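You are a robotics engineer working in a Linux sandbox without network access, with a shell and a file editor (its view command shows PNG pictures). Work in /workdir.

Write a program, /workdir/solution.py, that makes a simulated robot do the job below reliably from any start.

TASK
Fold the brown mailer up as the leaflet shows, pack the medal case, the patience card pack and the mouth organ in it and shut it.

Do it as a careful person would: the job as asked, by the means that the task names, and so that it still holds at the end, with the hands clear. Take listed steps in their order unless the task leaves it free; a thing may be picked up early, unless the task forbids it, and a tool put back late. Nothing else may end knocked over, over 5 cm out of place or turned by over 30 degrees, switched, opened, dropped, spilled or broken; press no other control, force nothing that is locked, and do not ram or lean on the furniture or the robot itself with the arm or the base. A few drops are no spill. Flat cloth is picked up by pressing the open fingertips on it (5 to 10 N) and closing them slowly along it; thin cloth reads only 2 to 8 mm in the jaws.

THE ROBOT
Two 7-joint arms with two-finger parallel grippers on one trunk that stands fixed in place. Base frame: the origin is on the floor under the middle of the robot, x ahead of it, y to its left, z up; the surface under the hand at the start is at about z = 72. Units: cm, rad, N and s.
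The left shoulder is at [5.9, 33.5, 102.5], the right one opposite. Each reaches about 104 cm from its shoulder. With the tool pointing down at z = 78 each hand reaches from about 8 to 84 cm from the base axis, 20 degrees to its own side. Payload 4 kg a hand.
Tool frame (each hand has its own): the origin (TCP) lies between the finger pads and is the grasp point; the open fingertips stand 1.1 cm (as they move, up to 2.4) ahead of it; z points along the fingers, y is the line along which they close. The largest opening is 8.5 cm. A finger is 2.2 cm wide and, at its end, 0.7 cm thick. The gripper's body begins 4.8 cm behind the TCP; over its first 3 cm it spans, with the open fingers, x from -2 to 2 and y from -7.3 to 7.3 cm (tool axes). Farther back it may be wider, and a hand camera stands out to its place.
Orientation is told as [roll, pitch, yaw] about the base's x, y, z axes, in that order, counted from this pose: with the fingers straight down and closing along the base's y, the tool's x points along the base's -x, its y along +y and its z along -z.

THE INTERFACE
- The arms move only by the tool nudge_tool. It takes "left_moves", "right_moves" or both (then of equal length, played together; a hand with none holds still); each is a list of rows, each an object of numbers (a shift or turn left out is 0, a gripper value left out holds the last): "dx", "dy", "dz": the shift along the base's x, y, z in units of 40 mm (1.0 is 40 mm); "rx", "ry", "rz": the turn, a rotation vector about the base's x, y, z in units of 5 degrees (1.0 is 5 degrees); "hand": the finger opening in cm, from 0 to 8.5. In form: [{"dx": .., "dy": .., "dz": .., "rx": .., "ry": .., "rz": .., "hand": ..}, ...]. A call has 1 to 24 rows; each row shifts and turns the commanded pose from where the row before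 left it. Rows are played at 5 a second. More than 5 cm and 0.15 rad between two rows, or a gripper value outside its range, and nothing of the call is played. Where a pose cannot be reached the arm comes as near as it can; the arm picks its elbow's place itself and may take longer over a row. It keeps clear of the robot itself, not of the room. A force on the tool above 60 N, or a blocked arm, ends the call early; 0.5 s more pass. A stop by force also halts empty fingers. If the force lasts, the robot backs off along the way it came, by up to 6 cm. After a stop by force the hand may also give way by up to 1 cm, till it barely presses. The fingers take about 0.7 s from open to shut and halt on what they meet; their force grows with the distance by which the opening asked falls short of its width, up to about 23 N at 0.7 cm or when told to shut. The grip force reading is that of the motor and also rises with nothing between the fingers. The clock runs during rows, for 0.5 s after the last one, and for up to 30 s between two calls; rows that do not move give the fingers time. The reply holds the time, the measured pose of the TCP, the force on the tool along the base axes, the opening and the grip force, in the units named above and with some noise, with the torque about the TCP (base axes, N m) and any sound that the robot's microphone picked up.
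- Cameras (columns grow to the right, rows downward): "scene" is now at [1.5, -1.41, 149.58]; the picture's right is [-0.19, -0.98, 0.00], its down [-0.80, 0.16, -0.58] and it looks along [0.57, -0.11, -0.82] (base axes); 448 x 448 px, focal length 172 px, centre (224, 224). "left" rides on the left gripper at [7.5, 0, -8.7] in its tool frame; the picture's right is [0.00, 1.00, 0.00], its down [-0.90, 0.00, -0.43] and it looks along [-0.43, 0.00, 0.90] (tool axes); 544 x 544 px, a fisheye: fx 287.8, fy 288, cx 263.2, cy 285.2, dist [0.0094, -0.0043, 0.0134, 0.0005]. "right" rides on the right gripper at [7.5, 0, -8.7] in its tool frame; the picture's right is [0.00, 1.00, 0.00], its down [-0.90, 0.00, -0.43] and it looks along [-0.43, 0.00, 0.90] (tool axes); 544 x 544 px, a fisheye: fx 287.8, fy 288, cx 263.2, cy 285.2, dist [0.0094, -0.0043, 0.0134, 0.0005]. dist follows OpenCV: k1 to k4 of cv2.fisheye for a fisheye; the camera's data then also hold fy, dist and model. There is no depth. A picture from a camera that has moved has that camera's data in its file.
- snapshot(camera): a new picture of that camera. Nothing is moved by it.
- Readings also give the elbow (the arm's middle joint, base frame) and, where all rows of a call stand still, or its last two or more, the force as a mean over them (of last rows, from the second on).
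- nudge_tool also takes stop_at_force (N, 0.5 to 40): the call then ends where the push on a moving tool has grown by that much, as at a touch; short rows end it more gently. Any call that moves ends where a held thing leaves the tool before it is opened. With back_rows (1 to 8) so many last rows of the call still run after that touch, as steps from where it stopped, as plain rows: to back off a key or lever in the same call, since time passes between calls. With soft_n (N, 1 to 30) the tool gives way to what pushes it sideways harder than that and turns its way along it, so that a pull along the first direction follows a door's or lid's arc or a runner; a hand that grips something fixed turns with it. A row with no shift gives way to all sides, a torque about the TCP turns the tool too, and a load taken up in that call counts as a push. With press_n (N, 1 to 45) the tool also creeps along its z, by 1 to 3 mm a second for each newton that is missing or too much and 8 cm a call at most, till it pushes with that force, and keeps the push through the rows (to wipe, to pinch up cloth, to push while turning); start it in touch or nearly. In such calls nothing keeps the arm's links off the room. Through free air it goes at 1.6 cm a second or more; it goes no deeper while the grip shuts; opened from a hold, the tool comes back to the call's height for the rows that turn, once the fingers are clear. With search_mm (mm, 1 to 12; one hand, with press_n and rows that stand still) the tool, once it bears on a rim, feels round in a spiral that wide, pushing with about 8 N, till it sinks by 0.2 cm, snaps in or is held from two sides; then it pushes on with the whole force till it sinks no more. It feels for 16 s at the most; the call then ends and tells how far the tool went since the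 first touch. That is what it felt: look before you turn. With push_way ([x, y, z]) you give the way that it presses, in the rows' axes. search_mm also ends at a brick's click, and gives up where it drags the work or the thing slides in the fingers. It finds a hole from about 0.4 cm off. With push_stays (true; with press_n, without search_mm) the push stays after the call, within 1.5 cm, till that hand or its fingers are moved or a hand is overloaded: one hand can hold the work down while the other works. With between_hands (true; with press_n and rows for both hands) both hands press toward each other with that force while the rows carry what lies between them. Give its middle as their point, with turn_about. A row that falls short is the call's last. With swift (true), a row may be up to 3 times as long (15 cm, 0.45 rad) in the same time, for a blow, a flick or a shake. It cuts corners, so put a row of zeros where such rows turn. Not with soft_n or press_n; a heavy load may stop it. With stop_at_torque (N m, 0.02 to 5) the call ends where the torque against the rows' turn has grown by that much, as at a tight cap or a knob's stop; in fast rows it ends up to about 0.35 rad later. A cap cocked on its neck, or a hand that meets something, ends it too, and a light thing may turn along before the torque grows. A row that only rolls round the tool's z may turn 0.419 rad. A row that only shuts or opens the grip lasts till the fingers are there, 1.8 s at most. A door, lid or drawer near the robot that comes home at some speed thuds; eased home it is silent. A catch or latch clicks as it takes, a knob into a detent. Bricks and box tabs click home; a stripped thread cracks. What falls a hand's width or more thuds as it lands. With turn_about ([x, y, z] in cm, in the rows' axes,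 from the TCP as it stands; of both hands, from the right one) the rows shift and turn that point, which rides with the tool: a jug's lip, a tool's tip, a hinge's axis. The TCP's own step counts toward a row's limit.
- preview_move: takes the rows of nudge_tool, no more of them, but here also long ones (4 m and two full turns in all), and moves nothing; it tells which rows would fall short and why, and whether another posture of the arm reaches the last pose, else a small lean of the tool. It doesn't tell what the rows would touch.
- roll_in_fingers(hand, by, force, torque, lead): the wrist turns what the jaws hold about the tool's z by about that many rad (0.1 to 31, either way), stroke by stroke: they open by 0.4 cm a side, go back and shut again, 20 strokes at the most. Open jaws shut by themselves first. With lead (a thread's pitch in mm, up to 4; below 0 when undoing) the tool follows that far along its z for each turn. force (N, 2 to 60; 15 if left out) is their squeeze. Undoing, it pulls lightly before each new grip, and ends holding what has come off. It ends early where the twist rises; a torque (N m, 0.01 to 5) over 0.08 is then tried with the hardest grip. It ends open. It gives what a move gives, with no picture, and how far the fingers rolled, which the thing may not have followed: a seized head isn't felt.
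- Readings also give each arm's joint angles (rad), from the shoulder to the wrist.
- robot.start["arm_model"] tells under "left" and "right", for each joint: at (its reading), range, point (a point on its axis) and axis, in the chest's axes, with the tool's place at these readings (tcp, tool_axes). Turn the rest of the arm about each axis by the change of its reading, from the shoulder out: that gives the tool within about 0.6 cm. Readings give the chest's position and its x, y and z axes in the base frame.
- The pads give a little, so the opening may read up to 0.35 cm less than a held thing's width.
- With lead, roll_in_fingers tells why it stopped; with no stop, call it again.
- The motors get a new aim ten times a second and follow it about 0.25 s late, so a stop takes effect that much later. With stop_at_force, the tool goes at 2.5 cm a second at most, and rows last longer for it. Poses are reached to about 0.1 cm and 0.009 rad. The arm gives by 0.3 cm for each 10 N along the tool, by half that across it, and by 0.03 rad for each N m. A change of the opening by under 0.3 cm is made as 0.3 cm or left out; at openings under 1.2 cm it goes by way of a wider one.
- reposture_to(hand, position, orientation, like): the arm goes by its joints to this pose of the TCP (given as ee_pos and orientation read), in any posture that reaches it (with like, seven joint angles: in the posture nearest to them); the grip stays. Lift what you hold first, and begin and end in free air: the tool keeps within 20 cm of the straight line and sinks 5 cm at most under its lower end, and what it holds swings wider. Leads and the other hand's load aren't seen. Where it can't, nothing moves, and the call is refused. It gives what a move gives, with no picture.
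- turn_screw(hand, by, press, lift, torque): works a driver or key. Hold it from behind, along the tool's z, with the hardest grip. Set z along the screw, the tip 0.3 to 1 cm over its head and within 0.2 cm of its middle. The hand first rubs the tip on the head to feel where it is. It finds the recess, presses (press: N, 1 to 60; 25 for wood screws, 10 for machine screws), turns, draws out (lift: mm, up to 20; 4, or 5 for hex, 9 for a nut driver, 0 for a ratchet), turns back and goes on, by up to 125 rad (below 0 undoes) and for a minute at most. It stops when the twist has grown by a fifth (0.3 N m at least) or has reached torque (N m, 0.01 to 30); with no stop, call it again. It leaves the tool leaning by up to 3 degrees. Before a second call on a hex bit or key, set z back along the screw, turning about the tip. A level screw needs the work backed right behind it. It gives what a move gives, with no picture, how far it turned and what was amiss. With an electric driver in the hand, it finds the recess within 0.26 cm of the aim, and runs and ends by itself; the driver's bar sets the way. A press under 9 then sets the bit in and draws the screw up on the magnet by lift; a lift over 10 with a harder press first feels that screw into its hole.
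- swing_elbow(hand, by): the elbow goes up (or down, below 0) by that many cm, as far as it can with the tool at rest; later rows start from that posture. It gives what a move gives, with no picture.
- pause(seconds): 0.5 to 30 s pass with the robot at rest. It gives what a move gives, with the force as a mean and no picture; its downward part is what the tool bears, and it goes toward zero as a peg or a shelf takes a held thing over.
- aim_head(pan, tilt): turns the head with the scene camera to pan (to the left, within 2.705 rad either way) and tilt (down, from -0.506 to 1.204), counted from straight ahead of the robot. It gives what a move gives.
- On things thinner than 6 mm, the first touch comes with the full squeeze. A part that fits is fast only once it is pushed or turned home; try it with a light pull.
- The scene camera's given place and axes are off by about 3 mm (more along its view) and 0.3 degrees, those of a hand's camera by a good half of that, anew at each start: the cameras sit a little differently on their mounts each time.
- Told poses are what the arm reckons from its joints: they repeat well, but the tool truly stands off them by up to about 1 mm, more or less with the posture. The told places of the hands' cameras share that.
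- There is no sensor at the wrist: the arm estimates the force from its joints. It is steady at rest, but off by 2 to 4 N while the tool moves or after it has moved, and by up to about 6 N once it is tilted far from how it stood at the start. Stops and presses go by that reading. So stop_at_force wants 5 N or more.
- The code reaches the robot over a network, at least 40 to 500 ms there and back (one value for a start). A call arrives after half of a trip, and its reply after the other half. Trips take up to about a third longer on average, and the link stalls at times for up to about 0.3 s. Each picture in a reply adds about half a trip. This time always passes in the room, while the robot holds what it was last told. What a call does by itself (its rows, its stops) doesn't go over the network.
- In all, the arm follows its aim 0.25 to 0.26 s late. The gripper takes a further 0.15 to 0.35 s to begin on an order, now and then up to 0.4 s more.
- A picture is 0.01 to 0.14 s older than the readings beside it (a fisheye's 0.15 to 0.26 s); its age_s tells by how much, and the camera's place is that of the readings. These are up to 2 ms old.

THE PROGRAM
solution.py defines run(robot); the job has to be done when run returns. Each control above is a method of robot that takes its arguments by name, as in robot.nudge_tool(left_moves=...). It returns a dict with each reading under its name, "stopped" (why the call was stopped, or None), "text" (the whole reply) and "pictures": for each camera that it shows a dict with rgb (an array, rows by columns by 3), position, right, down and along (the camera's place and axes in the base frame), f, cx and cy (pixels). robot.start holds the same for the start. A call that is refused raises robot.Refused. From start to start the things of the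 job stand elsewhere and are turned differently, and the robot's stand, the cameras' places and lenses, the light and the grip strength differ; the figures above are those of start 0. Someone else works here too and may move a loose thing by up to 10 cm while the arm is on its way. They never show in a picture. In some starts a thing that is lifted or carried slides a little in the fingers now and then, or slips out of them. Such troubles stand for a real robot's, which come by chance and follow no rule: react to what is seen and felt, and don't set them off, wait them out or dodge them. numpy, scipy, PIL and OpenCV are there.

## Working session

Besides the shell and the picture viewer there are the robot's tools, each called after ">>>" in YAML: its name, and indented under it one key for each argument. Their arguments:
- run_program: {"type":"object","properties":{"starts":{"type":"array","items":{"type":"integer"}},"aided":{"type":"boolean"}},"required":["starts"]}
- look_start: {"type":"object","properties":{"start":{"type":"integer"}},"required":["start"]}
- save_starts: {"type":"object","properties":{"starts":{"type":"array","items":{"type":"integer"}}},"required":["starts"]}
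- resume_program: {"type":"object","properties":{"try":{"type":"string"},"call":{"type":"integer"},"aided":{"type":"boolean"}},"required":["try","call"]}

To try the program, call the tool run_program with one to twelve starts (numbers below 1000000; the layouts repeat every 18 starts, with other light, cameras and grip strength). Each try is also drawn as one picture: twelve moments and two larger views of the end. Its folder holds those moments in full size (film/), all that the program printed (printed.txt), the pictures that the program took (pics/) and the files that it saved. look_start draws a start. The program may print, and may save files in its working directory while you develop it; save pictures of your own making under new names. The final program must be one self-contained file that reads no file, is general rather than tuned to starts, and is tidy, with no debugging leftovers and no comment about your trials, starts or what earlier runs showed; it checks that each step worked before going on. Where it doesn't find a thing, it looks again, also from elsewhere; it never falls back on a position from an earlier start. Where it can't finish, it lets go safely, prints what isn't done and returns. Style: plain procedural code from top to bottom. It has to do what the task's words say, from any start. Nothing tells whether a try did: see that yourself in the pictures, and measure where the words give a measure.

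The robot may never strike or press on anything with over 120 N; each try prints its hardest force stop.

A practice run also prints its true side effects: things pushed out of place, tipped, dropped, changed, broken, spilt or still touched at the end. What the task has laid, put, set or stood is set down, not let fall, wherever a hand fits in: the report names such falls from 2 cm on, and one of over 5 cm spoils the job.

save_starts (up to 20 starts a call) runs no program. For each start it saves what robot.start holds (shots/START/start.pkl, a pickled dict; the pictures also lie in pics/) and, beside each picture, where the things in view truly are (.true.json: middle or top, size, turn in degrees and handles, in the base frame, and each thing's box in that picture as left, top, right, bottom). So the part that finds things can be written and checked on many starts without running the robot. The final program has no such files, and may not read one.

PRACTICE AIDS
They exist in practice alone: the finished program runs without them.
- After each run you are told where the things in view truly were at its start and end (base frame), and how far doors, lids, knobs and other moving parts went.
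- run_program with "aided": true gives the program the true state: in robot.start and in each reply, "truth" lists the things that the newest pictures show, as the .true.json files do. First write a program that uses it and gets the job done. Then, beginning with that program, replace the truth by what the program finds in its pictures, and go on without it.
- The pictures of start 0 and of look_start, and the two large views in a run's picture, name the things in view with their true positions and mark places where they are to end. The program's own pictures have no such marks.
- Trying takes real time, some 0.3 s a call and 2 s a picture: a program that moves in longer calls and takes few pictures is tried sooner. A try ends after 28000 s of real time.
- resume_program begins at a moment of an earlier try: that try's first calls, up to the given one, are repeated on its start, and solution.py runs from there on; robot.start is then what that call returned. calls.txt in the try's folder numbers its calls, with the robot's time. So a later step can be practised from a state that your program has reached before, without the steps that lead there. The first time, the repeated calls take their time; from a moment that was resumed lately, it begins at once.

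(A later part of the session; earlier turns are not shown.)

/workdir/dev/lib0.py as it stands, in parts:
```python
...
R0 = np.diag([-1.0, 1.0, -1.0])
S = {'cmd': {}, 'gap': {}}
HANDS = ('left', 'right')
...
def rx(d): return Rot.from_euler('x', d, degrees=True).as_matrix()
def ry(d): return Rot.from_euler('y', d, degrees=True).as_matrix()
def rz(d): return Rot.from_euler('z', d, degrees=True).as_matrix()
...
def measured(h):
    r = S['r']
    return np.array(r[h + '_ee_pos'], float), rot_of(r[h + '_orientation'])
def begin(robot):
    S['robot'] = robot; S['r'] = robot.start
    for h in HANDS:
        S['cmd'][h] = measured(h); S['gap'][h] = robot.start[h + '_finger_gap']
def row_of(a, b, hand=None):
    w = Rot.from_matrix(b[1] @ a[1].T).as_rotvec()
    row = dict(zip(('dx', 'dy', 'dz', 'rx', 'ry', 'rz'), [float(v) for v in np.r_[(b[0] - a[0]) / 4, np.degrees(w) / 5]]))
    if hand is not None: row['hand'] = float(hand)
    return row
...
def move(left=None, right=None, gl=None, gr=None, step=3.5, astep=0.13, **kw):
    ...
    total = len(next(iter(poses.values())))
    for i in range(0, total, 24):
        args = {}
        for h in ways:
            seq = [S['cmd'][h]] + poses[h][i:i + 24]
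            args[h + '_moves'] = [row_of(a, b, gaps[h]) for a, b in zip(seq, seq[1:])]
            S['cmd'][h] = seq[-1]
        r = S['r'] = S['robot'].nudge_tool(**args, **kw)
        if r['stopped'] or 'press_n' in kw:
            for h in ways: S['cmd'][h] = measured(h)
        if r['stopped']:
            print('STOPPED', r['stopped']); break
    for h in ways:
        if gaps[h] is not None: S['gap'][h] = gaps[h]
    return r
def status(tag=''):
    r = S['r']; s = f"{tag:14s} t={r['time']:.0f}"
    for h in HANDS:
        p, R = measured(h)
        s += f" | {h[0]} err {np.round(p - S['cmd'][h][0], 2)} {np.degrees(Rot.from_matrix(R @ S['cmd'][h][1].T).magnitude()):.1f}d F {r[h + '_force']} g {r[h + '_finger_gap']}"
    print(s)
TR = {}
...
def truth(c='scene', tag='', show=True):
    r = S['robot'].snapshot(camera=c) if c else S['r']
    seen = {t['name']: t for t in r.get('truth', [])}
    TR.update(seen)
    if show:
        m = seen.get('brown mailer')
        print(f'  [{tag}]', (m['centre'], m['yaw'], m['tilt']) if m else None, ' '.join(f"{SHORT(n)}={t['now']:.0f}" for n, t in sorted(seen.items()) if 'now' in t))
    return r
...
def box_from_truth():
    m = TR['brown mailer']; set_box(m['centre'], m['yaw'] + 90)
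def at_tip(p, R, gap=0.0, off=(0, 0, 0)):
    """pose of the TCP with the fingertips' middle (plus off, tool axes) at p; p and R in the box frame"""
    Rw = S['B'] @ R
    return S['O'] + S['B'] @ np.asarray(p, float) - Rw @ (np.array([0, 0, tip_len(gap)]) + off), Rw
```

View /workdir/runs/004_start13/film.png

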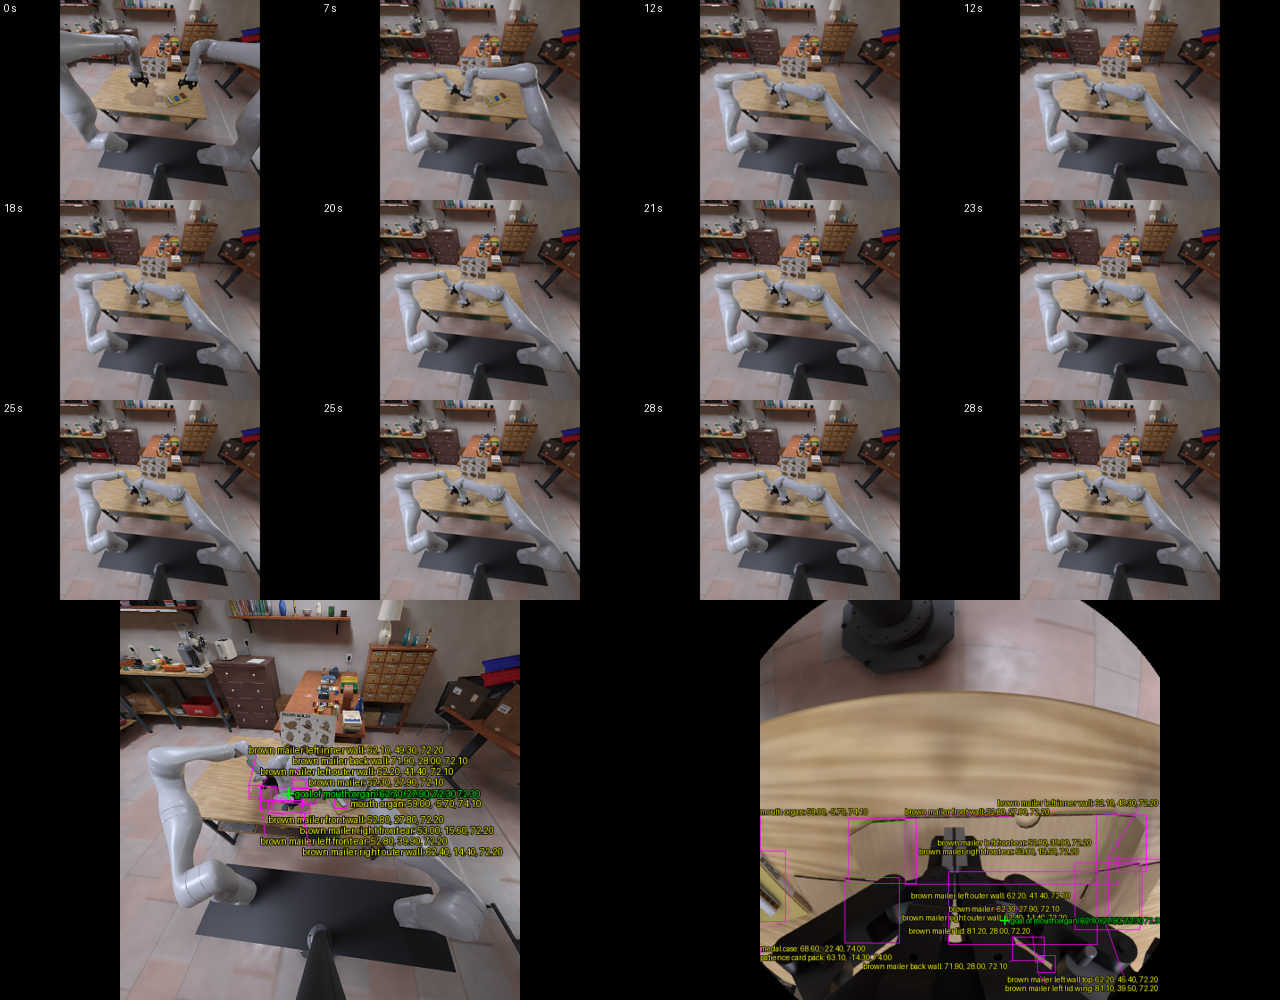

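```bash
cd /workdir; cat dev/lib0.py > solution.py; cat >> solution.py <<'E'
def run(robot):
    begin(robot); truth(None); box_from_truth()
    RL = rx(-25) @ R0
    move(left=[at_tip([3, 7, 15], RL)], right=[at_tip([-15, -6, 15], rx(20) @ R0)], gl=0, gr=0); status('above')
    move(left=[at_tip([3, 7, 1], RL)]); status('near')
    move(left=[at_tip([3, 7, -0.6], RL)], step=0.5); status('touch')
    RR = R0
    move(right=[at_tip([-15.5, -6, 2], RR)]); 
    move(right=[at_tip([-15.5, -6, 0.05], RR)], step=0.5); status('down')
    for x in np.arange(-14.3, -13.65, 0.2):
        move(right=[at_tip([x, -6, 0.05], RR)]); status(f'x {x:.1f}')
    truth(tag='pushed')
    def arc(a, r, tilt, below): return at_tip([-5.9 - r * np.cos(np.radians(a)), -6, 0.15 + r * np.sin(np.radians(a))], ry(-tilt) @ RR, off=(-1.1, 0, -below))
    for a, r, tilt, below in ((4, 6.7, 5, 0.2), (8, 6.7, 15, 0.2), (14, 6.7, 30, 0.3), (20, 6.7, 40, 0.5)):
        move(right=[arc(a, r, tilt, below)], step=0.3, astep=0.05); status(f'arc {a}'); truth(tag=a)
    def arc2(a, r, tilt): return at_tip([-5.9 - r * np.cos(np.radians(a)), -6, 0.15 + r * np.sin(np.radians(a))], ry(-tilt) @ RR, off=(-1.1, 0, 0))
    prev = 20
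    for a in (30, 45, 60, 75, 90, 105, 120, 135):
        move(right=[arc2(b, 6.0, 40) for b in np.arange(prev, a + 1, 5)]); status(f'arc {a}'); truth(tag=f'at {a}')
        back = max(5, a - 70)
        move(right=[arc2(b, 6.0, 40) for b in np.arange(a, max(back, 14) - 1, -5)]); status(f'back'); truth(tag='released')
        prev = max(back, 15)
    robot.pause(seconds=20); truth(tag='20 s later')
E
```

```text
(no output)
```

>>> run_program:
  starts: [13]
  aided: true

```text
start 13: the program ran to its end; ended at 95 s after 52 calls; force stops 0; side effects: post box is still touched; picture: runs/005_start13/film.png
truly, at the start (base frame, cm): brown mailer middle [62.0, 27.9, 72.1], turned -90.0 degrees; medal case middle [68.6, -22.4, 74.0], turned -147.0 degrees; brown mailer inside top [62.4, 27.9, 72.3], turned -90.0 degrees; patience card pack middle [63.1, -14.3, 74.0], turned -161.0 degrees; mouth organ middle [59.0, -5.7, 74.1], turned -145.0 degrees; yellow job board middle [63.6, -14.0, 72.6], turned -151.0 degrees; brown mailer front wall middle [52.5, 27.9, 72.1], turned to 0.0 degrees (shut 90.0, open 0.0); brown mailer right front ear middle [52.6, 15.8, 72.1], turned to -0.0 degrees (shut 90.0, open 0.0); brown mailer right outer wall middle [62.0, 14.4, 72.1], turned to -0.0 degrees (shut 90.0, open 0.0); brown mailer right wall top middle [62.0, 10.4, 72.1], turned to 0.0 degrees (shut 90.0, open 0.0); brown mailer left front ear middle [52.7, 40.0, 72.1], turned to -0.0 degrees (shut 90.0, open 0.0); brown mailer right inner wall middle [62.0, 6.5, 72.1], turned to 0.0 degrees (shut 90.0, open 0.0); brown mailer back wall middle [71.6, 27.9, 72.1], turned to -0.0 degrees (shut 90.0, open 0.0); brown mailer left outer wall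 middle [62.1, 41.4, 72.1], turned to -0.0 degrees (shut 90.0, open 0.0); brown mailer right back ear middle [71.4, 15.7, 72.1], turned to 0.0 degrees (shut 90.0, open 0.0); brown mailer left wall top middle [62.1, 45.4, 72.1], turned to 0.0 degrees (shut 90.0, open 0.0)
truly, at the end (base frame, cm): brown mailer middle [62.6, 27.8, 72.1], turned -89.0 degrees; medal case middle [68.6, -22.4, 74.0], turned -147.0 degrees; brown mailer inside top [63.0, 27.9, 72.3], turned -89.0 degrees; patience card pack middle [63.1, -14.3, 74.0], turned -161.0 degrees; mouth organ middle [59.0, -5.7, 74.1], turned -145.0 degrees; brown mailer left outer wall middle [62.2, 41.3, 72.1], turned to 0.0 degrees (shut 90.0, open 0.0); brown mailer left back ear middle [71.7, 40.2, 72.2], turned to 0.0 degrees (shut 90.0, open 0.0); brown mailer front wall middle [53.0, 27.6, 72.2], turned to 0.1 degrees (shut 90.0, open 0.0); brown mailer right front ear middle [53.4, 15.5, 72.2], turned to -0.0 degrees (shut 90.0, open 0.0); brown mailer left wall top middle [62.1, 45.3, 72.2], turned to -0.0 degrees (shut 90.0, open 0.0); brown mailer back wall middle [72.1, 28.1, 72.1], turned to 0.0 degrees (shut 90.0, open 0.0); brown mailer left front ear middle [52.8, 39.8, 72.2], turned to 0.0 degrees (shut 90.0, open 0.0); brown mailer left inner wall middle [62.0, 49.3, 72.2], turned to -0.0 degrees (shut 90.0, open 0.0); brown mailer right outer wall middle [62.9, 14.4, 72.2], turned to -0.0 degrees (shut 90.0, open 0.0); brown mailer left lid wing middle [81.2, 39.7, 72.1], turned to 0.0 degrees (shut 90.0, open 0.0); brown mailer right wall top middle [63.0, 10.4, 72.2], turned to -0.0 degrees (shut 90.0, open 0.0)
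truly, parts that move: brown mailer front wall turns from 90 (shut) to 0 (open) degrees: 0 at the start, 0 to 5.5 on the way, 0.1 at the end; brown mailer right front ear turns from 90 (shut) to 0 (open) degrees: -0 at the start, -0 to -0 on the way, -0 at the end; brown mailer right outer wall turns from 90 (shut) to 0 (open) degrees: -0 at the start, -0 to 0.2 on the way, -0 at the end; brown mailer right wall top turns from 90 (shut) to 0 (open) degrees: 0 at the start, 0 to 0 on the way, -0 at the end; brown mailer left front ear turns from 90 (shut) to 0 (open) degrees: -0 at the start, -0 to -0 on the way, 0 at the end; brown mailer right inner wall turns from 90 (shut) to 0 (open) degrees: 0 at the start, 0 to 0 on the way, 0 at the end; brown mailer back wall turns from 90 (shut) to 0 (open) degrees: -0 at the start, -0 to -0 on the way, 0 at the end; brown mailer left outer wall turns from 90 (shut) to 0 (open) degrees: -0 at the start, -0 to -0 on the way, 0 at the end
0.31 0.07 0.88] 0.4d F [0.1, 0.3, 14.0] g 0.0 | r err [ 0.09  0.09 -0.02] 0.3d F [-2.3, 1.9, -4.1] g 0.0
  [at 75] ([62.6, 27.9, 72.1], -89.0, 0) BW=0 FW=0 LBE=0 LFE=0 LIW=-0 LLW=0 LOW=0 LWT=-0 RFE=0 ROW=0 RWT=-0
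back           t=41 | l err [0.31 0.07 0.88] 0.4d F [0.0, 0.3, 13.8] g 0.0 | r err [0.12 0.06 0.03] 0.3d F [0.6, 3.0, -3.6] g 0.0
  [released] ([62.6, 27.9, 72.1], -89.0, 0) BW=0 FW=0 LBE=0 LFE=0 LIW=-0 LLW=0 LOW=0 LWT=-0 L=-0 RFE=0 ROW=0
arc 90         t=45 | l err [0.31 0.07 0.88] 0.4d F [-0.1, 0.3, 14.1] g 0.0 | r err [0.11 0.07 0.03] 0.3d F [1.2, 0.4, -5.9] g 0.0
  [at 90] ([62.6, 27.9, 72.1], -89.0, 0) BW=0 FW=0 LBE=0 LFE=0 LIW=-0 LLW=0 LOW=0 LWT=-0 RFE=0 ROW=0 RWT=-0
back           t=49 | l err [0.31 0.07 0.88] 0.4d F [0.0, 0.2, 13.7] g 0.0 | r err [ 0.02  0.05 -0.  ] 0.3d F [-0.6, 1.3, -3.1] g 0.0
  [released] ([62.6, 27.9, 72.1], -89.0, 0) BW=0 FW=0 LBE=0 LFE=0 LIW=-0 LLW=0 LOW=0 LWT=-0 L=-0 RFE=0 ROW=0
arc 105        t=54 | l err [0.31 0.07 0.88] 0.4d F [-0.2, 0.5, 14.0] g 0.0 | r err [0.1  0.07 0.01] 0.3d F [-1.7, 1.7, -3.9] g 0.0
  [at 105] ([62.6, 27.9, 72.1], -89.0, 0) BW=0 FW=0 LBE=0 LFE=0 LIW=-0 LLW=0 LOW=0 LWT=-0 RFE=0 ROW=0 RWT=-0
back           t=58 | l err [0.31 0.07 0.88] 0.4d F [0.3, 0.1, 13.8] g 0.0 | r err [0.1  0.09 0.02] 0.2d F [-1.6, 3.2, -5.3] g 0.0
  [released] ([62.6, 27.9, 72.1], -89.0, 0) BW=0 FW=0 LBE=0 LFE=0 LIW=-0 LLW=0 LOW=0 LWT=-0 L=-0 RFE=0 ROW=0
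arc 120        t=62 | l err [0.31 0.07 0.88] 0.4d F [-0.1, 0.4, 13.8] g 0.0 | r err [ 0.1   0.01 -0.01] 0.3d F [-1.0, 0.6, -2.9] g 0.0
  [at 120] ([62.6, 27.9, 72.1], -89.0, 0) BW=0 FW=0 LBE=0 LFE=0 LIW=-0 LLW=0 LOW=0 LWT=-0 RFE=0 ROW=0 RWT=-0
back           t=66 | l err [0.31 0.07 0.88] 0.4d F [0.2, 0.1, 13.5] g 0.0 | r err [ 0.11  0.   -0.  ] 0.3d F [-1.0, 2.4, -5.9] g 0.0
  [released] ([62.6, 27.9, 72.1], -89.0, 0) BW=0 FW=0 LBE=0 LFE=0 LIW=-0 LLW=0 LOW=0 LWT=-0 L=-0 RFE=0 ROW=0
arc 135        t=70 | l err [0.31 0.07 0.88] 0.4d F [-0.1, 0.2, 13.7] g 0.0 | r err [0.08 0.07 0.02] 0.3d F [0.3, 1.0, -3.9] g 0.0
  [at 135] ([62.6, 27.9, 72.1], -89.0, 0) BW=0 FW=0 LBE=0 LFE=0 LIW=-0 LOW=0 LWT=-0 RBE=-0 RFE=0 ROW=0 RWT=-0
back           t=74 | l err [0.31 0.07 0.88] 0.4d F [0.1, 0.1, 13.7] g 0.0 | r err [0.09 0.04 0.02] 0.2d F [-2.1, 1.6, -3.8] g 0.0
  [released] ([62.6, 27.9, 72.1], -89.0, 0) BW=0 FW=0 LBE=0 LFE=0 LIW=-0 LLW=0 LOW=0 LWT=-0 RFE=0 ROW=0 RWT=-0
  [20 s later] ([62.6, 27.8, 72.1], -89.0, 0) BW=0 FW=0 LBE=0 LFE=0 LIW=-0 LLW=0 LOW=0 LWT=-0 RFE=-0 ROW=-0 RWT=-0
```

```bash
cd /workdir; head -22 runs/005_start13/printed.txt
```

```text
  [] ([62.0, 27.9, 72.1], -90.0, 0) BW=-0 FW=0 LFE=-0 LOW=-0 LWT=0 RBE=0 RFE=-0 RIW=0 ROW=-0 RWT=0
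above          t=3 | l err [0.   0.03 0.07] 0.2d F [-0.9, -0.8, 2.5] g 0.0 | r err [-0.02  0.09 -0.03] 0.3d F [-2.0, 0.9, -2.8] g 0.0
near           t=4 | l err [-0.02  0.06  0.08] 0.2d F [0.5, -0.2, 2.6] g 0.0 | r err [-0.02  0.06  0.  ] 0.2d F [-1.5, 0.7, -3.1] g 0.0
touch          t=6 | l err [0.02 0.06 0.86] 0.0d F [-5.6, -0.5, 15.4] g 0.0 | r err [-0.05  0.05  0.02] 0.2d F [-1.5, 0.6, -3.1] g 0.0
down           t=10 | l err [0.04 0.05 0.86] 0.0d F [-5.2, -0.5, 15.7] g 0.0 | r err [ 0.07  0.04 -0.03] 0.3d F [-1.7, 0.0, -2.8] g 0.0
x -14.3        t=10 | l err [0.09 0.06 0.87] 0.1d F [-4.3, 0.7, 14.8] g 0.0 | r err [0.1  0.01 0.1 ] 0.3d F [-0.8, 0.8, -3.7] g 0.0
x -14.1        t=11 | l err [0.13 0.06 0.87] 0.2d F [-3.5, 0.5, 14.1] g 0.0 | r err [-0.02  0.03  0.04] 0.3d F [-3.5, 0.2, -3.3] g 0.0
x -13.9        t=12 | l err [0.19 0.05 0.89] 0.3d F [-2.5, 0.5, 14.3] g 0.0 | r err [-0.06  0.03  0.05] 0.3d F [-4.6, -0.5, -3.5] g 0.0
x -13.7        t=13 | l err [0.24 0.06 0.89] 0.4d F [-1.4, 0.5, 14.2] g 0.0 | r err [-0.13  0.03 -0.01] 0.3d F [-5.1, -1.2, -2.0] g 0.0
  [pushed] ([62.4, 27.9, 72.1], -89.0, 0) BW=0 FW=-0 LBE=0 LFE=0 LIW=-0 LLW=0 LOW=0 LWT=0 L=0 RFE=0 ROW=0
arc 4          t=14 | l err [0.27 0.07 0.88] 0.4d F [-1.0, 0.3, 14.1] g 0.0 | r err [-0.05 -0.01 -0.07] 0.5d F [-5.3, -1.5, -3.0] g 0.0
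  [4] ([62.5, 27.9, 72.1], -89.0, 0) BW=0 FW=2 LBE=0 LFE=0 LIW=-0 LLW=0 LOW=0 LWT=0 L=0 RFE=0 ROW=0
arc 8          t=16 | l err [0.3  0.08 0.88] 0.5d F [-0.3, 0.5, 13.8] g 0.0 | r err [-0.02  0.03 -0.03] 0.6d F [-4.3, -1.4, -5.4] g 0.0
  [8] ([62.5, 27.9, 72.1], -89.0, 0) BW=0 FW=6 LBE=0 LFE=0 LIW=-0 LLW=0 LOW=0 LWT=0 L=-0 RFE=0 ROW=0
arc 14         t=18 | l err [0.32 0.08 0.88] 0.4d F [0.3, 0.1, 13.8] g 0.0 | r err [0.18 0.1  0.07] 0.3d F [-1.2, 0.3, -4.2] g 0.0
  [14] ([62.6, 27.9, 72.1], -89.0, 0) BW=0 FW=0 LBE=0 LFE=0 LIW=-0 LLW=0 LOW=0 LWT=-0 L=-0 RFE=0 ROW=0
arc 20         t=20 | l err [0.32 0.08 0.88] 0.4d F [0.4, 0.4, 13.9] g 0.0 | r err [0.09 0.07 0.02] 0.3d F [-1.2, 1.1, -4.4] g 0.0
  [20] ([62.6, 27.9, 72.1], -89.0, 0) BW=0 FW=0 LBE=0 LFE=0 LIW=-0 LLW=0 LOW=0 LWT=-0 L=-0 RFE=0 ROW=0
arc 30         t=22 | l err [0.32 0.08 0.88] 0.4d F [0.1, 0.3, 13.8] g 0.0 | r err [ 0.03  0.06 -0.07] 0.3d F [-0.6, 0.2, -5.1] g 0.0
  [at 30] ([62.6, 27.9, 72.1], -89.0, 0) BW=0 FW=0 LBE=0 LFE=0 LIW=-0 LLW=0 LOW=0 LWT=-0 L=-0 RFE=0 ROW=0
back           t=24 | l err [0.32 0.08 0.88] 0.4d F [0.1, 0.3, 13.8] g 0.0 | r err [ 0.1   0.06 -0.04] 0.3d F [0.3, 1.0, -3.8] g 0.0
  [released] ([62.6, 27.9, 72.1], -89.0, 0) BW=0 FW=0 LBE=0 LFE=0 LIW=-0 LLW=0 LOW=0 LWT=-0 L=-0 RFE=0 ROW=0
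```

```bash
cd /workdir; cat >> dev/lib0.py <<'E'
def print(*a):
    with open('log.txt', 'a') as f: f.write(' '.join(str(x) for x in a) + '\n')
E
cat dev/lib0.py > solution.py; cat >> solution.py <<'E'
def run(robot):
    begin(robot); truth(None); box_from_truth()
    RL = rx(-25) @ R0
    move(left=[at_tip([3, 5, 15], RL)], right=[at_tip([-15, -4, 15], rx(20) @ R0)], gl=0, gr=0)
    move(left=[at_tip([3, 5, 1], RL)])
    move(left=[at_tip([3, 5, -1.0], RL)], step=0.5); status('touch')
    RR = R0
    move(right=[at_tip([-15.5, -4, 2], RR)]); 
    move(right=[at_tip([-15.5, -4, 0.0], RR)], step=0.5); status('down')
    move(right=[at_tip([-13.0, -4, 0.0], RR)], step=0.5); status(f'x')
    truth(tag='pushed')
    def arc(a, r, tilt, below): return at_tip([-5.9 - r * np.cos(np.radians(a)), -4, 0.15 + r * np.sin(np.radians(a))], ry(-tilt) @ RR, off=(-1.1, 0, -below))
    for a, r, tilt, below in ((4, 6.0, 0, 0.2), (8, 6.0, 5, 0.2), (14, 6.0, 10, 0.3), (20, 6.0, 25, 0.4), (25, 6.0, 40, 0.5)):
        move(right=[arc(a, r, tilt, below)], step=0.3, astep=0.05); status(f'arc {a}'); truth(tag=a)
    if TR['brown mailer front wall']['now'] < 10: return
    def arc2(a, r, tilt): return at_tip([-5.9 - r * np.cos(np.radians(a)), -4, 0.15 + r * np.sin(np.radians(a))], ry(-tilt) @ RR, off=(-1.1, 0, 0))
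    prev = 20
    for a in (30, 60, 90, 120, 140):
        move(right=[arc2(b, 6.0, 40) for b in np.arange(prev, a + 1, 5)]); status(f'arc {a}'); truth(tag=f'at {a}')
        back = max(15, a - 80)
        move(right=[arc2(b, 6.0, 40) for b in np.arange(a, back - 1, -5)]); status(f'back {back}'); truth(tag='released')
        prev = back
    robot.pause(seconds=20); truth(tag='20 s later')
E
```

```text
(no output)
```

>>> run_program:
  starts: [13]
  aided: true

```text
start 13: the program ran to its end; ended at 19 s after 17 calls; force stops 0; side effects: post box is still touched; picture: runs/006_start13/film.png
truly, at the start (base frame, cm): brown mailer middle [62.0, 27.9, 72.1], turned -90.0 degrees; medal case middle [68.6, -22.4, 74.0], turned -147.0 degrees; brown mailer inside top [62.4, 27.9, 72.3], turned -90.0 degrees; patience card pack middle [63.1, -14.3, 74.0], turned -161.0 degrees; mouth organ middle [59.0, -5.7, 74.1], turned -145.0 degrees; yellow job board middle [63.6, -14.0, 72.6], turned -151.0 degrees; brown mailer front wall middle [52.5, 27.9, 72.1], turned to 0.0 degrees (shut 90.0, open 0.0); brown mailer right front ear middle [52.6, 15.8, 72.1], turned to -0.0 degrees (shut 90.0, open 0.0); brown mailer right outer wall middle [62.0, 14.4, 72.1], turned to -0.0 degrees (shut 90.0, open 0.0); brown mailer right wall top middle [62.0, 10.4, 72.1], turned to 0.0 degrees (shut 90.0, open 0.0); brown mailer left front ear middle [52.7, 40.0, 72.1], turned to -0.0 degrees (shut 90.0, open 0.0); brown mailer right inner wall middle [62.0, 6.5, 72.1], turned to 0.0 degrees (shut 90.0, open 0.0); brown mailer back wall middle [71.6, 27.9, 72.1], turned to -0.0 degrees (shut 90.0, open 0.0); brown mailer left outer wall middle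 [62.1, 41.4, 72.1], turned to -0.0 degrees (shut 90.0, open 0.0); brown mailer right back ear middle [71.4, 15.7, 72.1], turned to 0.0 degrees (shut 90.0, open 0.0); brown mailer left wall top middle [62.1, 45.4, 72.1], turned to 0.0 degrees (shut 90.0, open 0.0)
truly, at the end (base frame, cm): brown mailer middle [63.0, 27.9, 72.1], turned -87.0 degrees; medal case middle [68.6, -22.4, 74.0], turned -147.0 degrees; brown mailer inside top [63.4, 27.9, 72.3], turned -87.0 degrees; patience card pack middle [63.1, -14.3, 74.0], turned -161.0 degrees; mouth organ middle [59.0, -5.7, 74.1], turned -145.0 degrees; brown mailer front wall middle [53.5, 27.5, 72.2], turned to 0.0 degrees (shut 90.0, open 0.0); brown mailer left outer wall middle [62.4, 41.4, 72.1], turned to 0.0 degrees (shut 90.0, open 0.0); brown mailer left back ear middle [71.9, 40.4, 72.2], turned to 0.0 degrees (shut 90.0, open 0.0); brown mailer back wall middle [72.6, 28.3, 72.1], turned to 0.0 degrees (shut 90.0, open 0.0); brown mailer right front ear middle [54.2, 15.3, 72.2], turned to 0.0 degrees (shut 90.0, open 0.0); brown mailer left wall top middle [62.2, 45.4, 72.2], turned to 0.0 degrees (shut 90.0, open 0.0); brown mailer left front ear middle [53.1, 39.6, 72.2], turned to 0.0 degrees (shut 90.0, open 0.0); brown mailer left inner wall middle [62.1, 49.3, 72.2], turned to -0.0 degrees (shut 90.0, open 0.0); brown mailer left lid wing middle [81.4, 40.2, 72.2], turned to 0.0 degrees (shut 90.0, open 0.0); brown mailer lid middle [82.0, 28.7, 72.2], turned to -0.0 degrees (shut 90.0, open 0.0); brown mailer right outer wall middle [63.6, 14.4, 72.2], turned to 0.0 degrees (shut 90.0, open 0.0)
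truly, parts that move: brown mailer front wall turns from 90 (shut) to 0 (open) degrees: 0 at the start, 0 to 11 on the way, 0 at the end; brown mailer right front ear turns from 90 (shut) to 0 (open) degrees: -0 at the start, -0 to -0 on the way, 0 at the end; brown mailer right outer wall turns from 90 (shut) to 0 (open) degrees: -0 at the start, -0 to 0.1 on the way, 0 at the end; brown mailer right wall top turns from 90 (shut) to 0 (open) degrees: 0 at the start, 0 to 0 on the way, 0 at the end; brown mailer left front ear turns from 90 (shut) to 0 (open) degrees: -0 at the start, -0 to -0 on the way, 0 at the end; brown mailer right inner wall turns from 90 (shut) to 0 (open) degrees: 0 at the start, 0 to 0 on the way, 0 at the end; brown mailer back wall turns from 90 (shut) to 0 (open) degrees: -0 at the start, -0 to -0 on the way, 0 at the end; brown mailer left outer wall turns from 90 (shut) to 0 (open) degrees: -0 at the start, -0 to -0 on the way, 0 at the end
```

```bash
cd /workdir; cat $(ls -d runs/* | tail -1)/log.txt | sed -E 's/ (L[A-Z]*|R[A-Z]*|BW)=-?0//g'
```

```text
  [] ([62.0, 27.9, 72.1], -90.0, 0) FW=0
touch          t=6 | l err [ 0.05 -0.01  1.25] 0.2d F [-6.4, 0.6, 21.3] g 0.0 | r err [-0.03 -0.02  0.03] 0.2d F [-2.2, 0.8, -3.1] g 0.0
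down           t=10 | l err [ 0.06 -0.01  1.24] 0.2d F [-6.1, 0.4, 21.7] g 0.0 | r err [0.06 0.03 0.08] 0.2d F [-1.7, -0.4, -3.0] g 0.0
x              t=11 | l err [0.41 0.11 1.26] 0.6d F [0.6, 0.2, 18.5] g 0.0 | r err [-0.56  0.02 -0.01] 0.8d F [-9.5, -1.9, -1.3] g 0.0
  [pushed] ([62.6, 27.9, 72.1], -89.0, 0) FW=-0
arc 4          t=12 | l err [0.44 0.11 1.25] 0.7d F [1.4, -0.4, 17.8] g 0.0 | r err [-0.48 -0.05 -0.24] 0.7d F [-8.1, -1.9, -5.2] g 0.0
  [4] ([62.7, 27.9, 72.1], -89.0, 0) FW=1
arc 8          t=14 | l err [0.47 0.12 1.26] 0.7d F [2.1, -0.4, 17.8] g 0.0 | r err [-0.41 -0.09 -0.22] 0.8d F [-9.0, -2.4, -4.4] g 0.0
  [8] ([62.8, 27.9, 72.1], -88.0, 0) FW=4
arc 14         t=15 | l err [0.48 0.12 1.27] 0.7d F [2.3, -0.5, 17.8] g 0.0 | r err [-0.49 -0.08 -0.28] 0.7d F [-8.6, -1.3, -4.8] g 0.0
  [14] ([62.8, 27.9, 72.1], -88.0, 0) FW=8
arc 20         t=17 | l err [0.55 0.09 1.28] 0.9d F [3.8, -1.1, 17.1] g 0.0 | r err [-0.52 -0.04 -0.22] 0.9d F [-8.5, -1.9, -4.3] g 0.0
  [20] ([63.0, 27.9, 72.1], -88.0, 0) FW=11
arc 25         t=19 | l err [0.59 0.1  1.28] 0.9d F [4.2, -0.9, 17.2] g 0.0 | r err [ 0.06  0.04 -0.01] 0.2d F [-0.8, 1.3, -4.9] g 0.0
  [25] ([63.0, 27.9, 72.1], -87.0, 0) FW=0
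```

```bash
cd /workdir; cat dev/lib0.py > solution.py; cat >> solution.py <<'E'
def run(robot):
    begin(robot); truth(None); box_from_truth()
    RL = ry(-25) @ rz(180) @ R0
    RL = rx(-30) @ ry(-15) @ rz(-90) @ R0
    move(left=[at_tip([4.5, 0, 15], RL)], right=[at_tip([-15, -3, 15], rx(20) @ R0)], gl=0, gr=0)
    move(left=[at_tip([4.5, 0, 1], RL)])
    move(left=[at_tip([4.5, 0, -1.6], RL)], step=0.5); status('touch')
    RR = R0
    move(right=[at_tip([-15.5, -3, 2], RR)]); 
    move(right=[at_tip([-15.5, -3, -0.05], RR)], step=0.5); status('down')
    move(right=[at_tip([-12.6, -3, -0.05], RR)], step=0.5); status(f'x')
    truth(tag='pushed')
    def arc(a, c): 
        s, k = np.sin(np.radians(a)), np.cos(np.radians(a))
        return at_tip([-5.9 - 7.3 * k + c * k, -3, 7.3 * s - c * s * 0.5], RR, off=(-1.1, 0, 0))
    prev = 0
    for a in (10, 20, 30, 40):
        move(right=[arc(b, 1.7) for b in np.arange(prev + 2.5, a + 1, 2.5)]); status(f'arc {a}'); truth(tag=a); prev = a
    truth('left'); truth('right')
    p, R = S['cmd']['right']
    move(right=[(p + [-6, 0, 0], R)]); truth(tag='released')
E
```

```text
(no output)
```

>>> run_program:
  starts: [13]
  aided: true

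```text
start 13: the program ran to its end; ended at 20 s after 19 calls; force stops 0; side effects: none; picture: runs/007_start13/film.png
truly, at the start (base frame, cm): brown mailer middle [62.0, 27.9, 72.1], turned -90.0 degrees; medal case middle [68.6, -22.4, 74.0], turned -147.0 degrees; brown mailer inside top [62.4, 27.9, 72.3], turned -90.0 degrees; patience card pack middle [63.1, -14.3, 74.0], turned -161.0 degrees; mouth organ middle [59.0, -5.7, 74.1], turned -145.0 degrees; yellow job board middle [63.6, -14.0, 72.6], turned -151.0 degrees; brown mailer front wall middle [52.5, 27.9, 72.1], turned to 0.0 degrees (shut 90.0, open 0.0); brown mailer right front ear middle [52.6, 15.8, 72.1], turned to -0.0 degrees (shut 90.0, open 0.0); brown mailer right outer wall middle [62.0, 14.4, 72.1], turned to -0.0 degrees (shut 90.0, open 0.0); brown mailer right wall top middle [62.0, 10.4, 72.1], turned to 0.0 degrees (shut 90.0, open 0.0); brown mailer left front ear middle [52.7, 40.0, 72.1], turned to -0.0 degrees (shut 90.0, open 0.0); brown mailer right inner wall middle [62.0, 6.5, 72.1], turned to 0.0 degrees (shut 90.0, open 0.0); brown mailer back wall middle [71.6, 27.9, 72.1], turned to -0.0 degrees (shut 90.0, open 0.0); brown mailer left outer wall middle [62.1, 41.4, 72.1], turned to -0.0 degrees (shut 90.0, open 0.0); brown mailer right back ear middle [71.4, 15.7, 72.1], turned to 0.0 degrees (shut 90.0, open 0.0); brown mailer left wall top middle [62.1, 45.4, 72.1], turned to 0.0 degrees (shut 90.0, open 0.0)
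truly, at the end (base frame, cm): brown mailer middle [62.0, 27.9, 72.1], turned -90.0 degrees; medal case middle [68.6, -22.4, 74.0], turned -147.0 degrees; brown mailer inside top [62.4, 27.9, 72.3], turned -90.0 degrees; patience card pack middle [63.1, -14.3, 74.0], turned -161.0 degrees; mouth organ middle [59.0, -5.7, 74.1], turned -145.0 degrees; brown mailer front wall middle [52.5, 27.9, 72.1], turned to 0.0 degrees (shut 90.0, open 0.0); brown mailer back wall middle [71.6, 27.9, 72.1], turned to -0.0 degrees (shut 90.0, open 0.0); brown mailer right front ear middle [52.6, 15.8, 72.1], turned to -0.0 degrees (shut 90.0, open 0.0); brown mailer right outer wall middle [62.0, 14.4, 72.1], turned to -0.0 degrees (shut 90.0, open 0.0); brown mailer left outer wall middle [62.1, 41.4, 72.1], turned to -0.0 degrees (shut 90.0, open 0.0); brown mailer left front ear middle [52.7, 40.0, 72.1], turned to -0.0 degrees (shut 90.0, open 0.0); brown mailer right back ear middle [71.4, 15.7, 72.1], turned to 0.0 degrees (shut 90.0, open 0.0); brown mailer right wall top middle [62.0, 10.4, 72.1], turned to 0.0 degrees (shut 90.0, open 0.0); brown mailer left back ear middle [71.5, 40.0, 72.1], turned to 0.0 degrees (shut 90.0, open 0.0); brown mailer left wall top middle [62.1, 45.4, 72.1], turned to 0.0 degrees (shut 90.0, open 0.0); brown mailer right inner wall middle [62.0, 6.5, 72.1], turned to 0.0 degrees (shut 90.0, open 0.0)
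truly, parts that move: brown mailer front wall turns from 90 (shut) to 0 (open) degrees: 0 at the start, 0 to 0 on the way, 0 at the end; brown mailer right front ear turns from 90 (shut) to 0 (open) degrees: -0 at the start, -0 to -0 on the way, -0 at the end; brown mailer right outer wall turns from 90 (shut) to 0 (open) degrees: -0 at the start, -0 to -0 on the way, -0 at the end; brown mailer right wall top turns from 90 (shut) to 0 (open) degrees: 0 at the start, 0 to 0 on the way, 0 at the end; brown mailer left front ear turns from 90 (shut) to 0 (open) degrees: -0 at the start, -0 to -0 on the way, -0 at the end; brown mailer right inner wall turns from 90 (shut) to 0 (open) degrees: 0 at the start, 0 to 0 on the way, 0 at the end; brown mailer back wall turns from 90 (shut) to 0 (open) degrees: -0 at the start, -0 to -0 on the way, -0 at the end; brown mailer left outer wall turns from 90 (shut) to 0 (open) degrees: -0 at the start, -0 to -0 on the way, -0 at the end
```

```bash
cd /workdir; cat $(ls -d runs/* | tail -1)/log.txt | sed -E 's/ (L[A-Z]*|R[A-Z]*|BW)=-?0//g'
```

```text
  [] ([62.0, 27.9, 72.1], -90.0, 0) FW=0
touch          t=7 | l err [-5.78 -2.28  4.94] 32.2d F [-1.3, 0.1, 2.7] g 0.0 | r err [  1.45 -12.38   3.98] 6.1d F [-0.7, 0.1, -4.1] g 0.0
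down           t=10 | l err [-5.78 -2.28  4.93] 32.1d F [-2.1, -0.9, 3.3] g 0.0 | r err [  1.47 -12.42   4.02] 6.1d F [-0.5, 0.1, -3.7] g 0.0
x              t=12 | l err [-5.78 -2.28  4.94] 32.2d F [-2.2, -1.0, 3.4] g 0.0 | r err [  1.47 -12.42   3.95] 6.1d F [-0.7, -0.8, -4.4] g 0.0
  [pushed] ([62.0, 27.9, 72.1], -90.0, 0) FW=0
arc 10         t=14 | l err [-5.78 -2.28  4.93] 32.2d F [-2.0, -1.0, 3.2] g 0.0 | r err [  1.52 -12.38   4.06] 6.0d F [-0.4, -0.3, -4.0] g 0.0
  [10] ([62.0, 27.9, 72.1], -90.0, 0) FW=0
arc 20         t=15 | l err [-5.78 -2.29  4.93] 32.2d F [-2.3, -0.9, 3.4] g 0.0 | r err [  1.54 -12.39   4.03] 6.0d F [-1.3, 0.2, -4.1] g 0.0
  [20] ([62.0, 27.9, 72.1], -90.0, 0) FW=0
arc 30         t=17 | l err [-5.78 -2.29  4.93] 32.2d F [-2.2, -0.7, 3.3] g 0.0 | r err [  1.52 -12.32   3.98] 6.1d F [-0.9, 1.3, -4.9] g 0.0
  [30] ([62.0, 27.9, 72.1], -90.0, 0) FW=0
arc 40         t=18 | l err [-5.78 -2.29  4.93] 32.2d F [-2.2, -0.9, 3.4] g 0.0 | r err [  1.52 -12.41   4.02] 6.1d F [0.9, 0.3, -4.5] g 0.0
  [40] ([62.0, 27.9, 72.1], -90.0, 0) FW=0
  [] ([62.0, 27.9, 72.1], -90.0, 0) FW=0
  [] ([62.0, 27.9, 72.1], -90.0, 0) FW=0
  [released] ([62.0, 27.9, 72.1], -90.0, 0) FW=0
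```

```bash
cd /workdir; python3 - <<'E'
s=open('dev/lib0.py').read()
s=s.replace("""        if r['stopped'] or 'press_n' in kw:""","""        notes = [l for l in r['text'].split('\\n') if not l.startswith(('time:', 'left_', 'right_', 'chest', 'head pan', 'left joints allow', 'right joints allow', 'stopped in'))]
        if notes: print('NOTE', notes)
        if r['stopped'] or 'press_n' in kw:""")
open('dev/lib0.py','w').write(s)
E
cat dev/lib0.py > solution.py; cat >> solution.py <<'E'
def pv(tag, **t):
    args = {h + '_moves': [row_of(S['cmd'][h], p)] for h, p in t.items()}
    r = S['robot'].preview_move(**args)
    print(tag, {k: v for k, v in r.items() if k not in ('truth', 'pictures')})
def run(robot):
    begin(robot); truth(None); box_from_truth()
    RL = rx(-30) @ ry(-15) @ rz(-90) @ R0
    pv('a', left=at_tip([4.5, 0, 15], RL))
    pv('b', left=at_tip([4.5, 0, 15], R0), right=at_tip([-15, -3, 15], R0))
    pv('c', left=at_tip([0, 0, 15], R0), right=at_tip([0, -8, 15], R0))
    move(left=[at_tip([4.5, 0, 15], RL)], right=[at_tip([-15, -3, 15], rx(20) @ R0)], gl=0, gr=0)
    print(S['r']['text'])
    # how near may the hands come?
    move(right=[(np.array([55., -20, 100]), R0)])
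    for h in HANDS: S['cmd'][h] = measured(h)
    move(left=[(np.array([55., 20, 95]), R0)], right=[(np.array([55., -20, 95]), R0)]); status()
    for d in (20, 16, 14, 12, 10):
        move(left=[(np.array([55., d / 2, 95]), R0)], right=[(np.array([55., -d / 2, 95]), R0)]); status(f'd{d}')
        for h in HANDS: S['cmd'][h] = measured(h)
    move(left=[(np.array([55., 15, 95]), rx(-40) @ R0)], right=[(np.array([55., -15, 95]), rx(40) @ R0)]); status()
    for d in (12, 8, 6, 5, 4):
        move(left=[(np.array([55., d / 2, 95]), rx(-40) @ R0)], right=[(np.array([55., -d / 2, 95]), rx(40) @ R0)]); status(f'tilted d{d}')
        for h in HANDS: S['cmd'][h] = measured(h)
    truth('scene'); truth('left')
E
```

```text
(no output)
```

>>> run_program:
  starts: [13]
  aided: true

```text
start 13: the program ran to its end; ended at 21 s after 19 calls; force stops 0; side effects: none; picture: runs/008_start13/film.png
truly, at the start (base frame, cm): brown mailer middle [62.0, 27.9, 72.1], turned -90.0 degrees; medal case middle [68.6, -22.4, 74.0], turned -147.0 degrees; brown mailer inside top [62.4, 27.9, 72.3], turned -90.0 degrees; patience card pack middle [63.1, -14.3, 74.0], turned -161.0 degrees; mouth organ middle [59.0, -5.7, 74.1], turned -145.0 degrees; yellow job board middle [63.6, -14.0, 72.6], turned -151.0 degrees; brown mailer front wall middle [52.5, 27.9, 72.1], turned to 0.0 degrees (shut 90.0, open 0.0); brown mailer right front ear middle [52.6, 15.8, 72.1], turned to -0.0 degrees (shut 90.0, open 0.0); brown mailer right outer wall middle [62.0, 14.4, 72.1], turned to -0.0 degrees (shut 90.0, open 0.0); brown mailer right wall top middle [62.0, 10.4, 72.1], turned to 0.0 degrees (shut 90.0, open 0.0); brown mailer left front ear middle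 [52.7, 40.0, 72.1], turned to -0.0 degrees (shut 90.0, open 0.0); brown mailer right inner wall middle [62.0, 6.5, 72.1], turned to 0.0 degrees (shut 90.0, open 0.0); brown mailer back wall middle [71.6, 27.9, 72.1], turned to -0.0 degrees (shut 90.0, open 0.0); brown mailer left outer wall middle [62.1, 41.4, 72.1], turned to -0.0 degrees (shut 90.0, open 0.0); brown mailer right back ear middle [71.4, 15.7, 72.1], turned to 0.0 degrees (shut 90.0, open 0.0); brown mailer left wall top middle [62.1, 45.4, 72.1], turned to 0.0 degrees (shut 90.0, open 0.0)
truly, at the end (base frame, cm): brown mailer middle [62.0, 27.9, 72.1], turned -90.0 degrees; medal case middle [68.6, -22.4, 74.0], turned -147.0 degrees; brown mailer inside top [62.4, 27.9, 72.3], turned -90.0 degrees; patience card pack middle [63.1, -14.3, 74.0], turned -161.0 degrees; mouth organ middle [59.0, -5.7, 74.1], turned -145.0 degrees; brown mailer right inner wall middle [62.0, 6.5, 72.1], turned to 0.0 degrees (shut 90.0, open 0.0); brown mailer right wall top middle [62.0, 10.4, 72.1], turned to 0.0 degrees (shut 90.0, open 0.0); brown mailer right front ear middle [52.6, 15.8, 72.1], turned to -0.0 degrees (shut 90.0, open 0.0); brown mailer right outer wall middle [62.0, 14.4, 72.1], turned to -0.0 degrees (shut 90.0, open 0.0); yellow job board middle [63.6, -14.0, 72.6], turned -151.0 degrees; brown mailer right back ear middle [71.4, 15.7, 72.1], turned to 0.0 degrees (shut 90.0, open 0.0); brown mailer front wall middle [52.5, 27.9, 72.1], turned to 0.0 degrees (shut 90.0, open 0.0); brown mailer right lid wing middle [80.9, 16.4, 72.1], turned to 0.0 degrees (shut 90.0, open 0.0); brown mailer back wall middle [71.6, 27.9, 72.1], turned to -0.0 degrees (shut 90.0, open 0.0); brown mailer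 lid middle [81.0, 27.8, 72.1], turned to -0.0 degrees (shut 90.0, open 0.0); brown mailer left front ear middle [52.7, 40.0, 72.1], turned to -0.0 degrees (shut 90.0, open 0.0)
truly, parts that move: brown mailer front wall turns from 90 (shut) to 0 (open) degrees: 0 at the start, 0 to 0 on the way, 0 at the end; brown mailer right front ear turns from 90 (shut) to 0 (open) degrees: -0 at the start, -0 to -0 on the way, -0 at the end; brown mailer right outer wall turns from 90 (shut) to 0 (open) degrees: -0 at the start, -0 to -0 on the way, -0 at the end; brown mailer right wall top turns from 90 (shut) to 0 (open) degrees: 0 at the start, 0 to 0 on the way, 0 at the end; brown mailer left front ear turns from 90 (shut) to 0 (open) degrees: -0 at the start, -0 to -0 on the way, -0 at the end; brown mailer right inner wall turns from 90 (shut) to 0 (open) degrees: 0 at the start, 0 to 0 on the way, 0 at the end; brown mailer back wall turns from 90 (shut) to 0 (open) degrees: -0 at the start, -0 to -0 on the way, -0 at the end; brown mailer left outer wall turns from 90 (shut) to 0 (open) degrees: -0 at the start, -0 to -0 on the way, -0 at the end
```

```bash
cd /workdir; cat $(ls -d runs/* | tail -1)/log.txt | sed -E 's/ (L[A-Z]*|R[A-Z]*|BW)=-?0//g' | cut -c1-1200
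```

```text
  [] ([62.0, 27.9, 72.1], -90.0, 0) FW=0
a {'stopped': None, 'text': 'left hand would fall short: row 1 (row 1: joint 7 at its end (1 is at the shoulder); short by 8.1 cm and 0.559 rad; another posture of the arm reaches the last pose)', 'left hand would fall short': 'row 1 (row 1: joint 7 at its end (1 is at the shoulder); short by 8.1 cm and 0.559 rad; another posture of the arm reaches the last pose)'}
b {'stopped': None, 'text': 'every row is in reach', 'every row is in reach': ''}
c {'stopped': None, 'text': 'right hand would fall short: row 1 (row 1: joint 4 at its end (1 is at the shoulder); short by 7.6 cm and 0.0 rad; no clear posture reaches the last pose from here; it does with the tool turned by [0.367, -0.367, 0.0] rad about the base axes)', 'right hand would fall short': 'row 1 (row 1: joint 4 at its end (1 is at the shoulder); short by 7.6 cm and 0.0 rad; no clear posture reaches the last pose from here; it does with the tool turned by [0.367, -0.367, 0.0] rad about the base axes)'}
NOTE ['left hand out of reach, approached as far as the arm can: row 9 (row 9: joint 7 at its end (1 is at the shoulder); short by 0.9 cm and 0.07 rad)']
time: 3.9
left_ee_pos: [60.1, 26.83, 93.92]
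left_orientation: [0.061, -0.396, -0.965]
left_force: [0.5, 1.5, 0.8]
left_ft_torque: [0.01, 0.15, -0.04]
left_finger_gap: 0.0
left_finger_force: 16.9
left_joint angles: [-0.536, 1.621, -2.307, 1.649, 1.686, 1.92, 3.063]
left_elbow: [41.31, 55.9, 100.8]
left hand out of reach, approached as far as the arm can: row 9 (row 9: joint 7 at its end (1 is at the shoulder); short by 0.9 cm and 0.07 rad)
right_ee_pos: [48.48, 11.64, 93.21]
right_orientation: [0.241, 0.0, 0.0]
right_force: [-1.7, 0.8, -3.8]
right_ft_torque: [-0.04, -0.28, -0.02]
right_finger_gap: 0.0
right_finger_force: 15.3
right_joint angles: [0.393, 0.799, -0.668, 1.22, 0.349, 1.072, 2.147]
right_elbow: [33.9, -22.19, 132.09]
left joints allow a turn about the tool's z of: [0.0, -6.109]
right joints allow a turn about the tool's z of: [5.934, -1.222]
chest position: [-0.01, -0.01, 102.5]
chest axes: [[1.0, 0.0, 0.0], [0.0, 1.0, 0.0], [0.0, 0.0, 1.0]]
head pan, tilt: [0.101, 0.929]
               t=10 | l err [-0.05  0.01  0.01] 0.0d F [-0.8, -2.7, 1.3] g 0.0 | r err [ 0.06  0.08 -0.12] 0.5d F [-2.2, -0.8, -3.1] g 0.0
d20            t=11 | l err [-0.03  0.    0.  ] 0.2d F [0.6, -1.1, -1.0] g 0.0 | r err [ 0.02 -0.01 -0.13] 0.4d F [0.2, 0.7, -5.7] g 0.0
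d16            t=12 | l err [0.   0.04 0.  ] 0.2d F [-0.1, -2.3, 1.6] g 0.0 | r err [0.02 0.04 0.09] 0.3d F [0.4, -2.7, -4.7] g 0.0
d14            t=12 | l err [-0.02  0.   -0.03] 0.2d F [0.6, -0.8, 1.7] g 0.0 | r err [ 0.02  0.02 -0.02] 0.2d F [1.8, -2.1, -5.8] g 0.0
d12            t=13 | l err [-0.02  0.05  0.  ] 0.5d F [-0.9, 0.3, 2.9] g 0.0 | r err [-0.03 -0.02 -0.04] 0.4d F [-1.0, -3.0, -4.7] g 0.0
d10            t=14 | l err [ 0.34  0.83 -0.02] 1.2d F [-0.5, 14.8, 1.2] g 0.0 | r err [ 0.28 -1.07 -0.12] 0.9d F [-0.9, -18.4, -4.5] g 0.0
               t=16 | l err [-0.33 -0.89  0.03] 1.3d F [-1.3, -0.2, 2.7] g 0.0 | r err [-0.31  1.05  0.13] 1.1d F [-1.4, 3.1, -5.6] g 0.0
tilted d12     t=17 | l err [-0.38 -1.    0.06] 1.6d F [-1.4, 1.2, 2.1] g 0.0 | r err [-0.31  1.05  0.12] 1.3d F [-1.8, 2.2, -4.0] g 0.0
tilted d8      t=18 | l err [ 0.07  0.08 -0.08] 0.5d F [-0.5, 1.7, 0.4] g 0.0 | r err [-0.02  0.04  0.09] 0.3d F [-0.7, 2.2, -4.4] g 0.0
tilted d6      t=19 | l err [-0.04  0.02  0.04] 0.5d F [-1.6, 0.1, 1.4] g 0.0 | r err [ 0.06 -0.01 -0.11] 0.2d F [-2.0, 3.5, -4.6] g 0.0
tilted d5      t=20 | l err [ 0.03  0.02 -0.01] 0.5d F [-0.2, -0.3, 2.9] g 0.0 | r err [-0.03  0.    0.04] 0.4d F [-2.8, 2.5, -4.9] g 0.0
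tilted d4      t=21 | l err [ 0.01  0.   -0.01] 0.3d F [0.0, 3.2, 2.4] g 0.0 | r err [0.05 0.03 0.07] 0.4d F [-2.1, 1.1, -5.1] g 0.0
  [] ([62.0, 27.9, 72.1], -90.0, 0) FW=0
  [] ([62.0, 27.9, 72.1], -90.0, 0) FW=0
```

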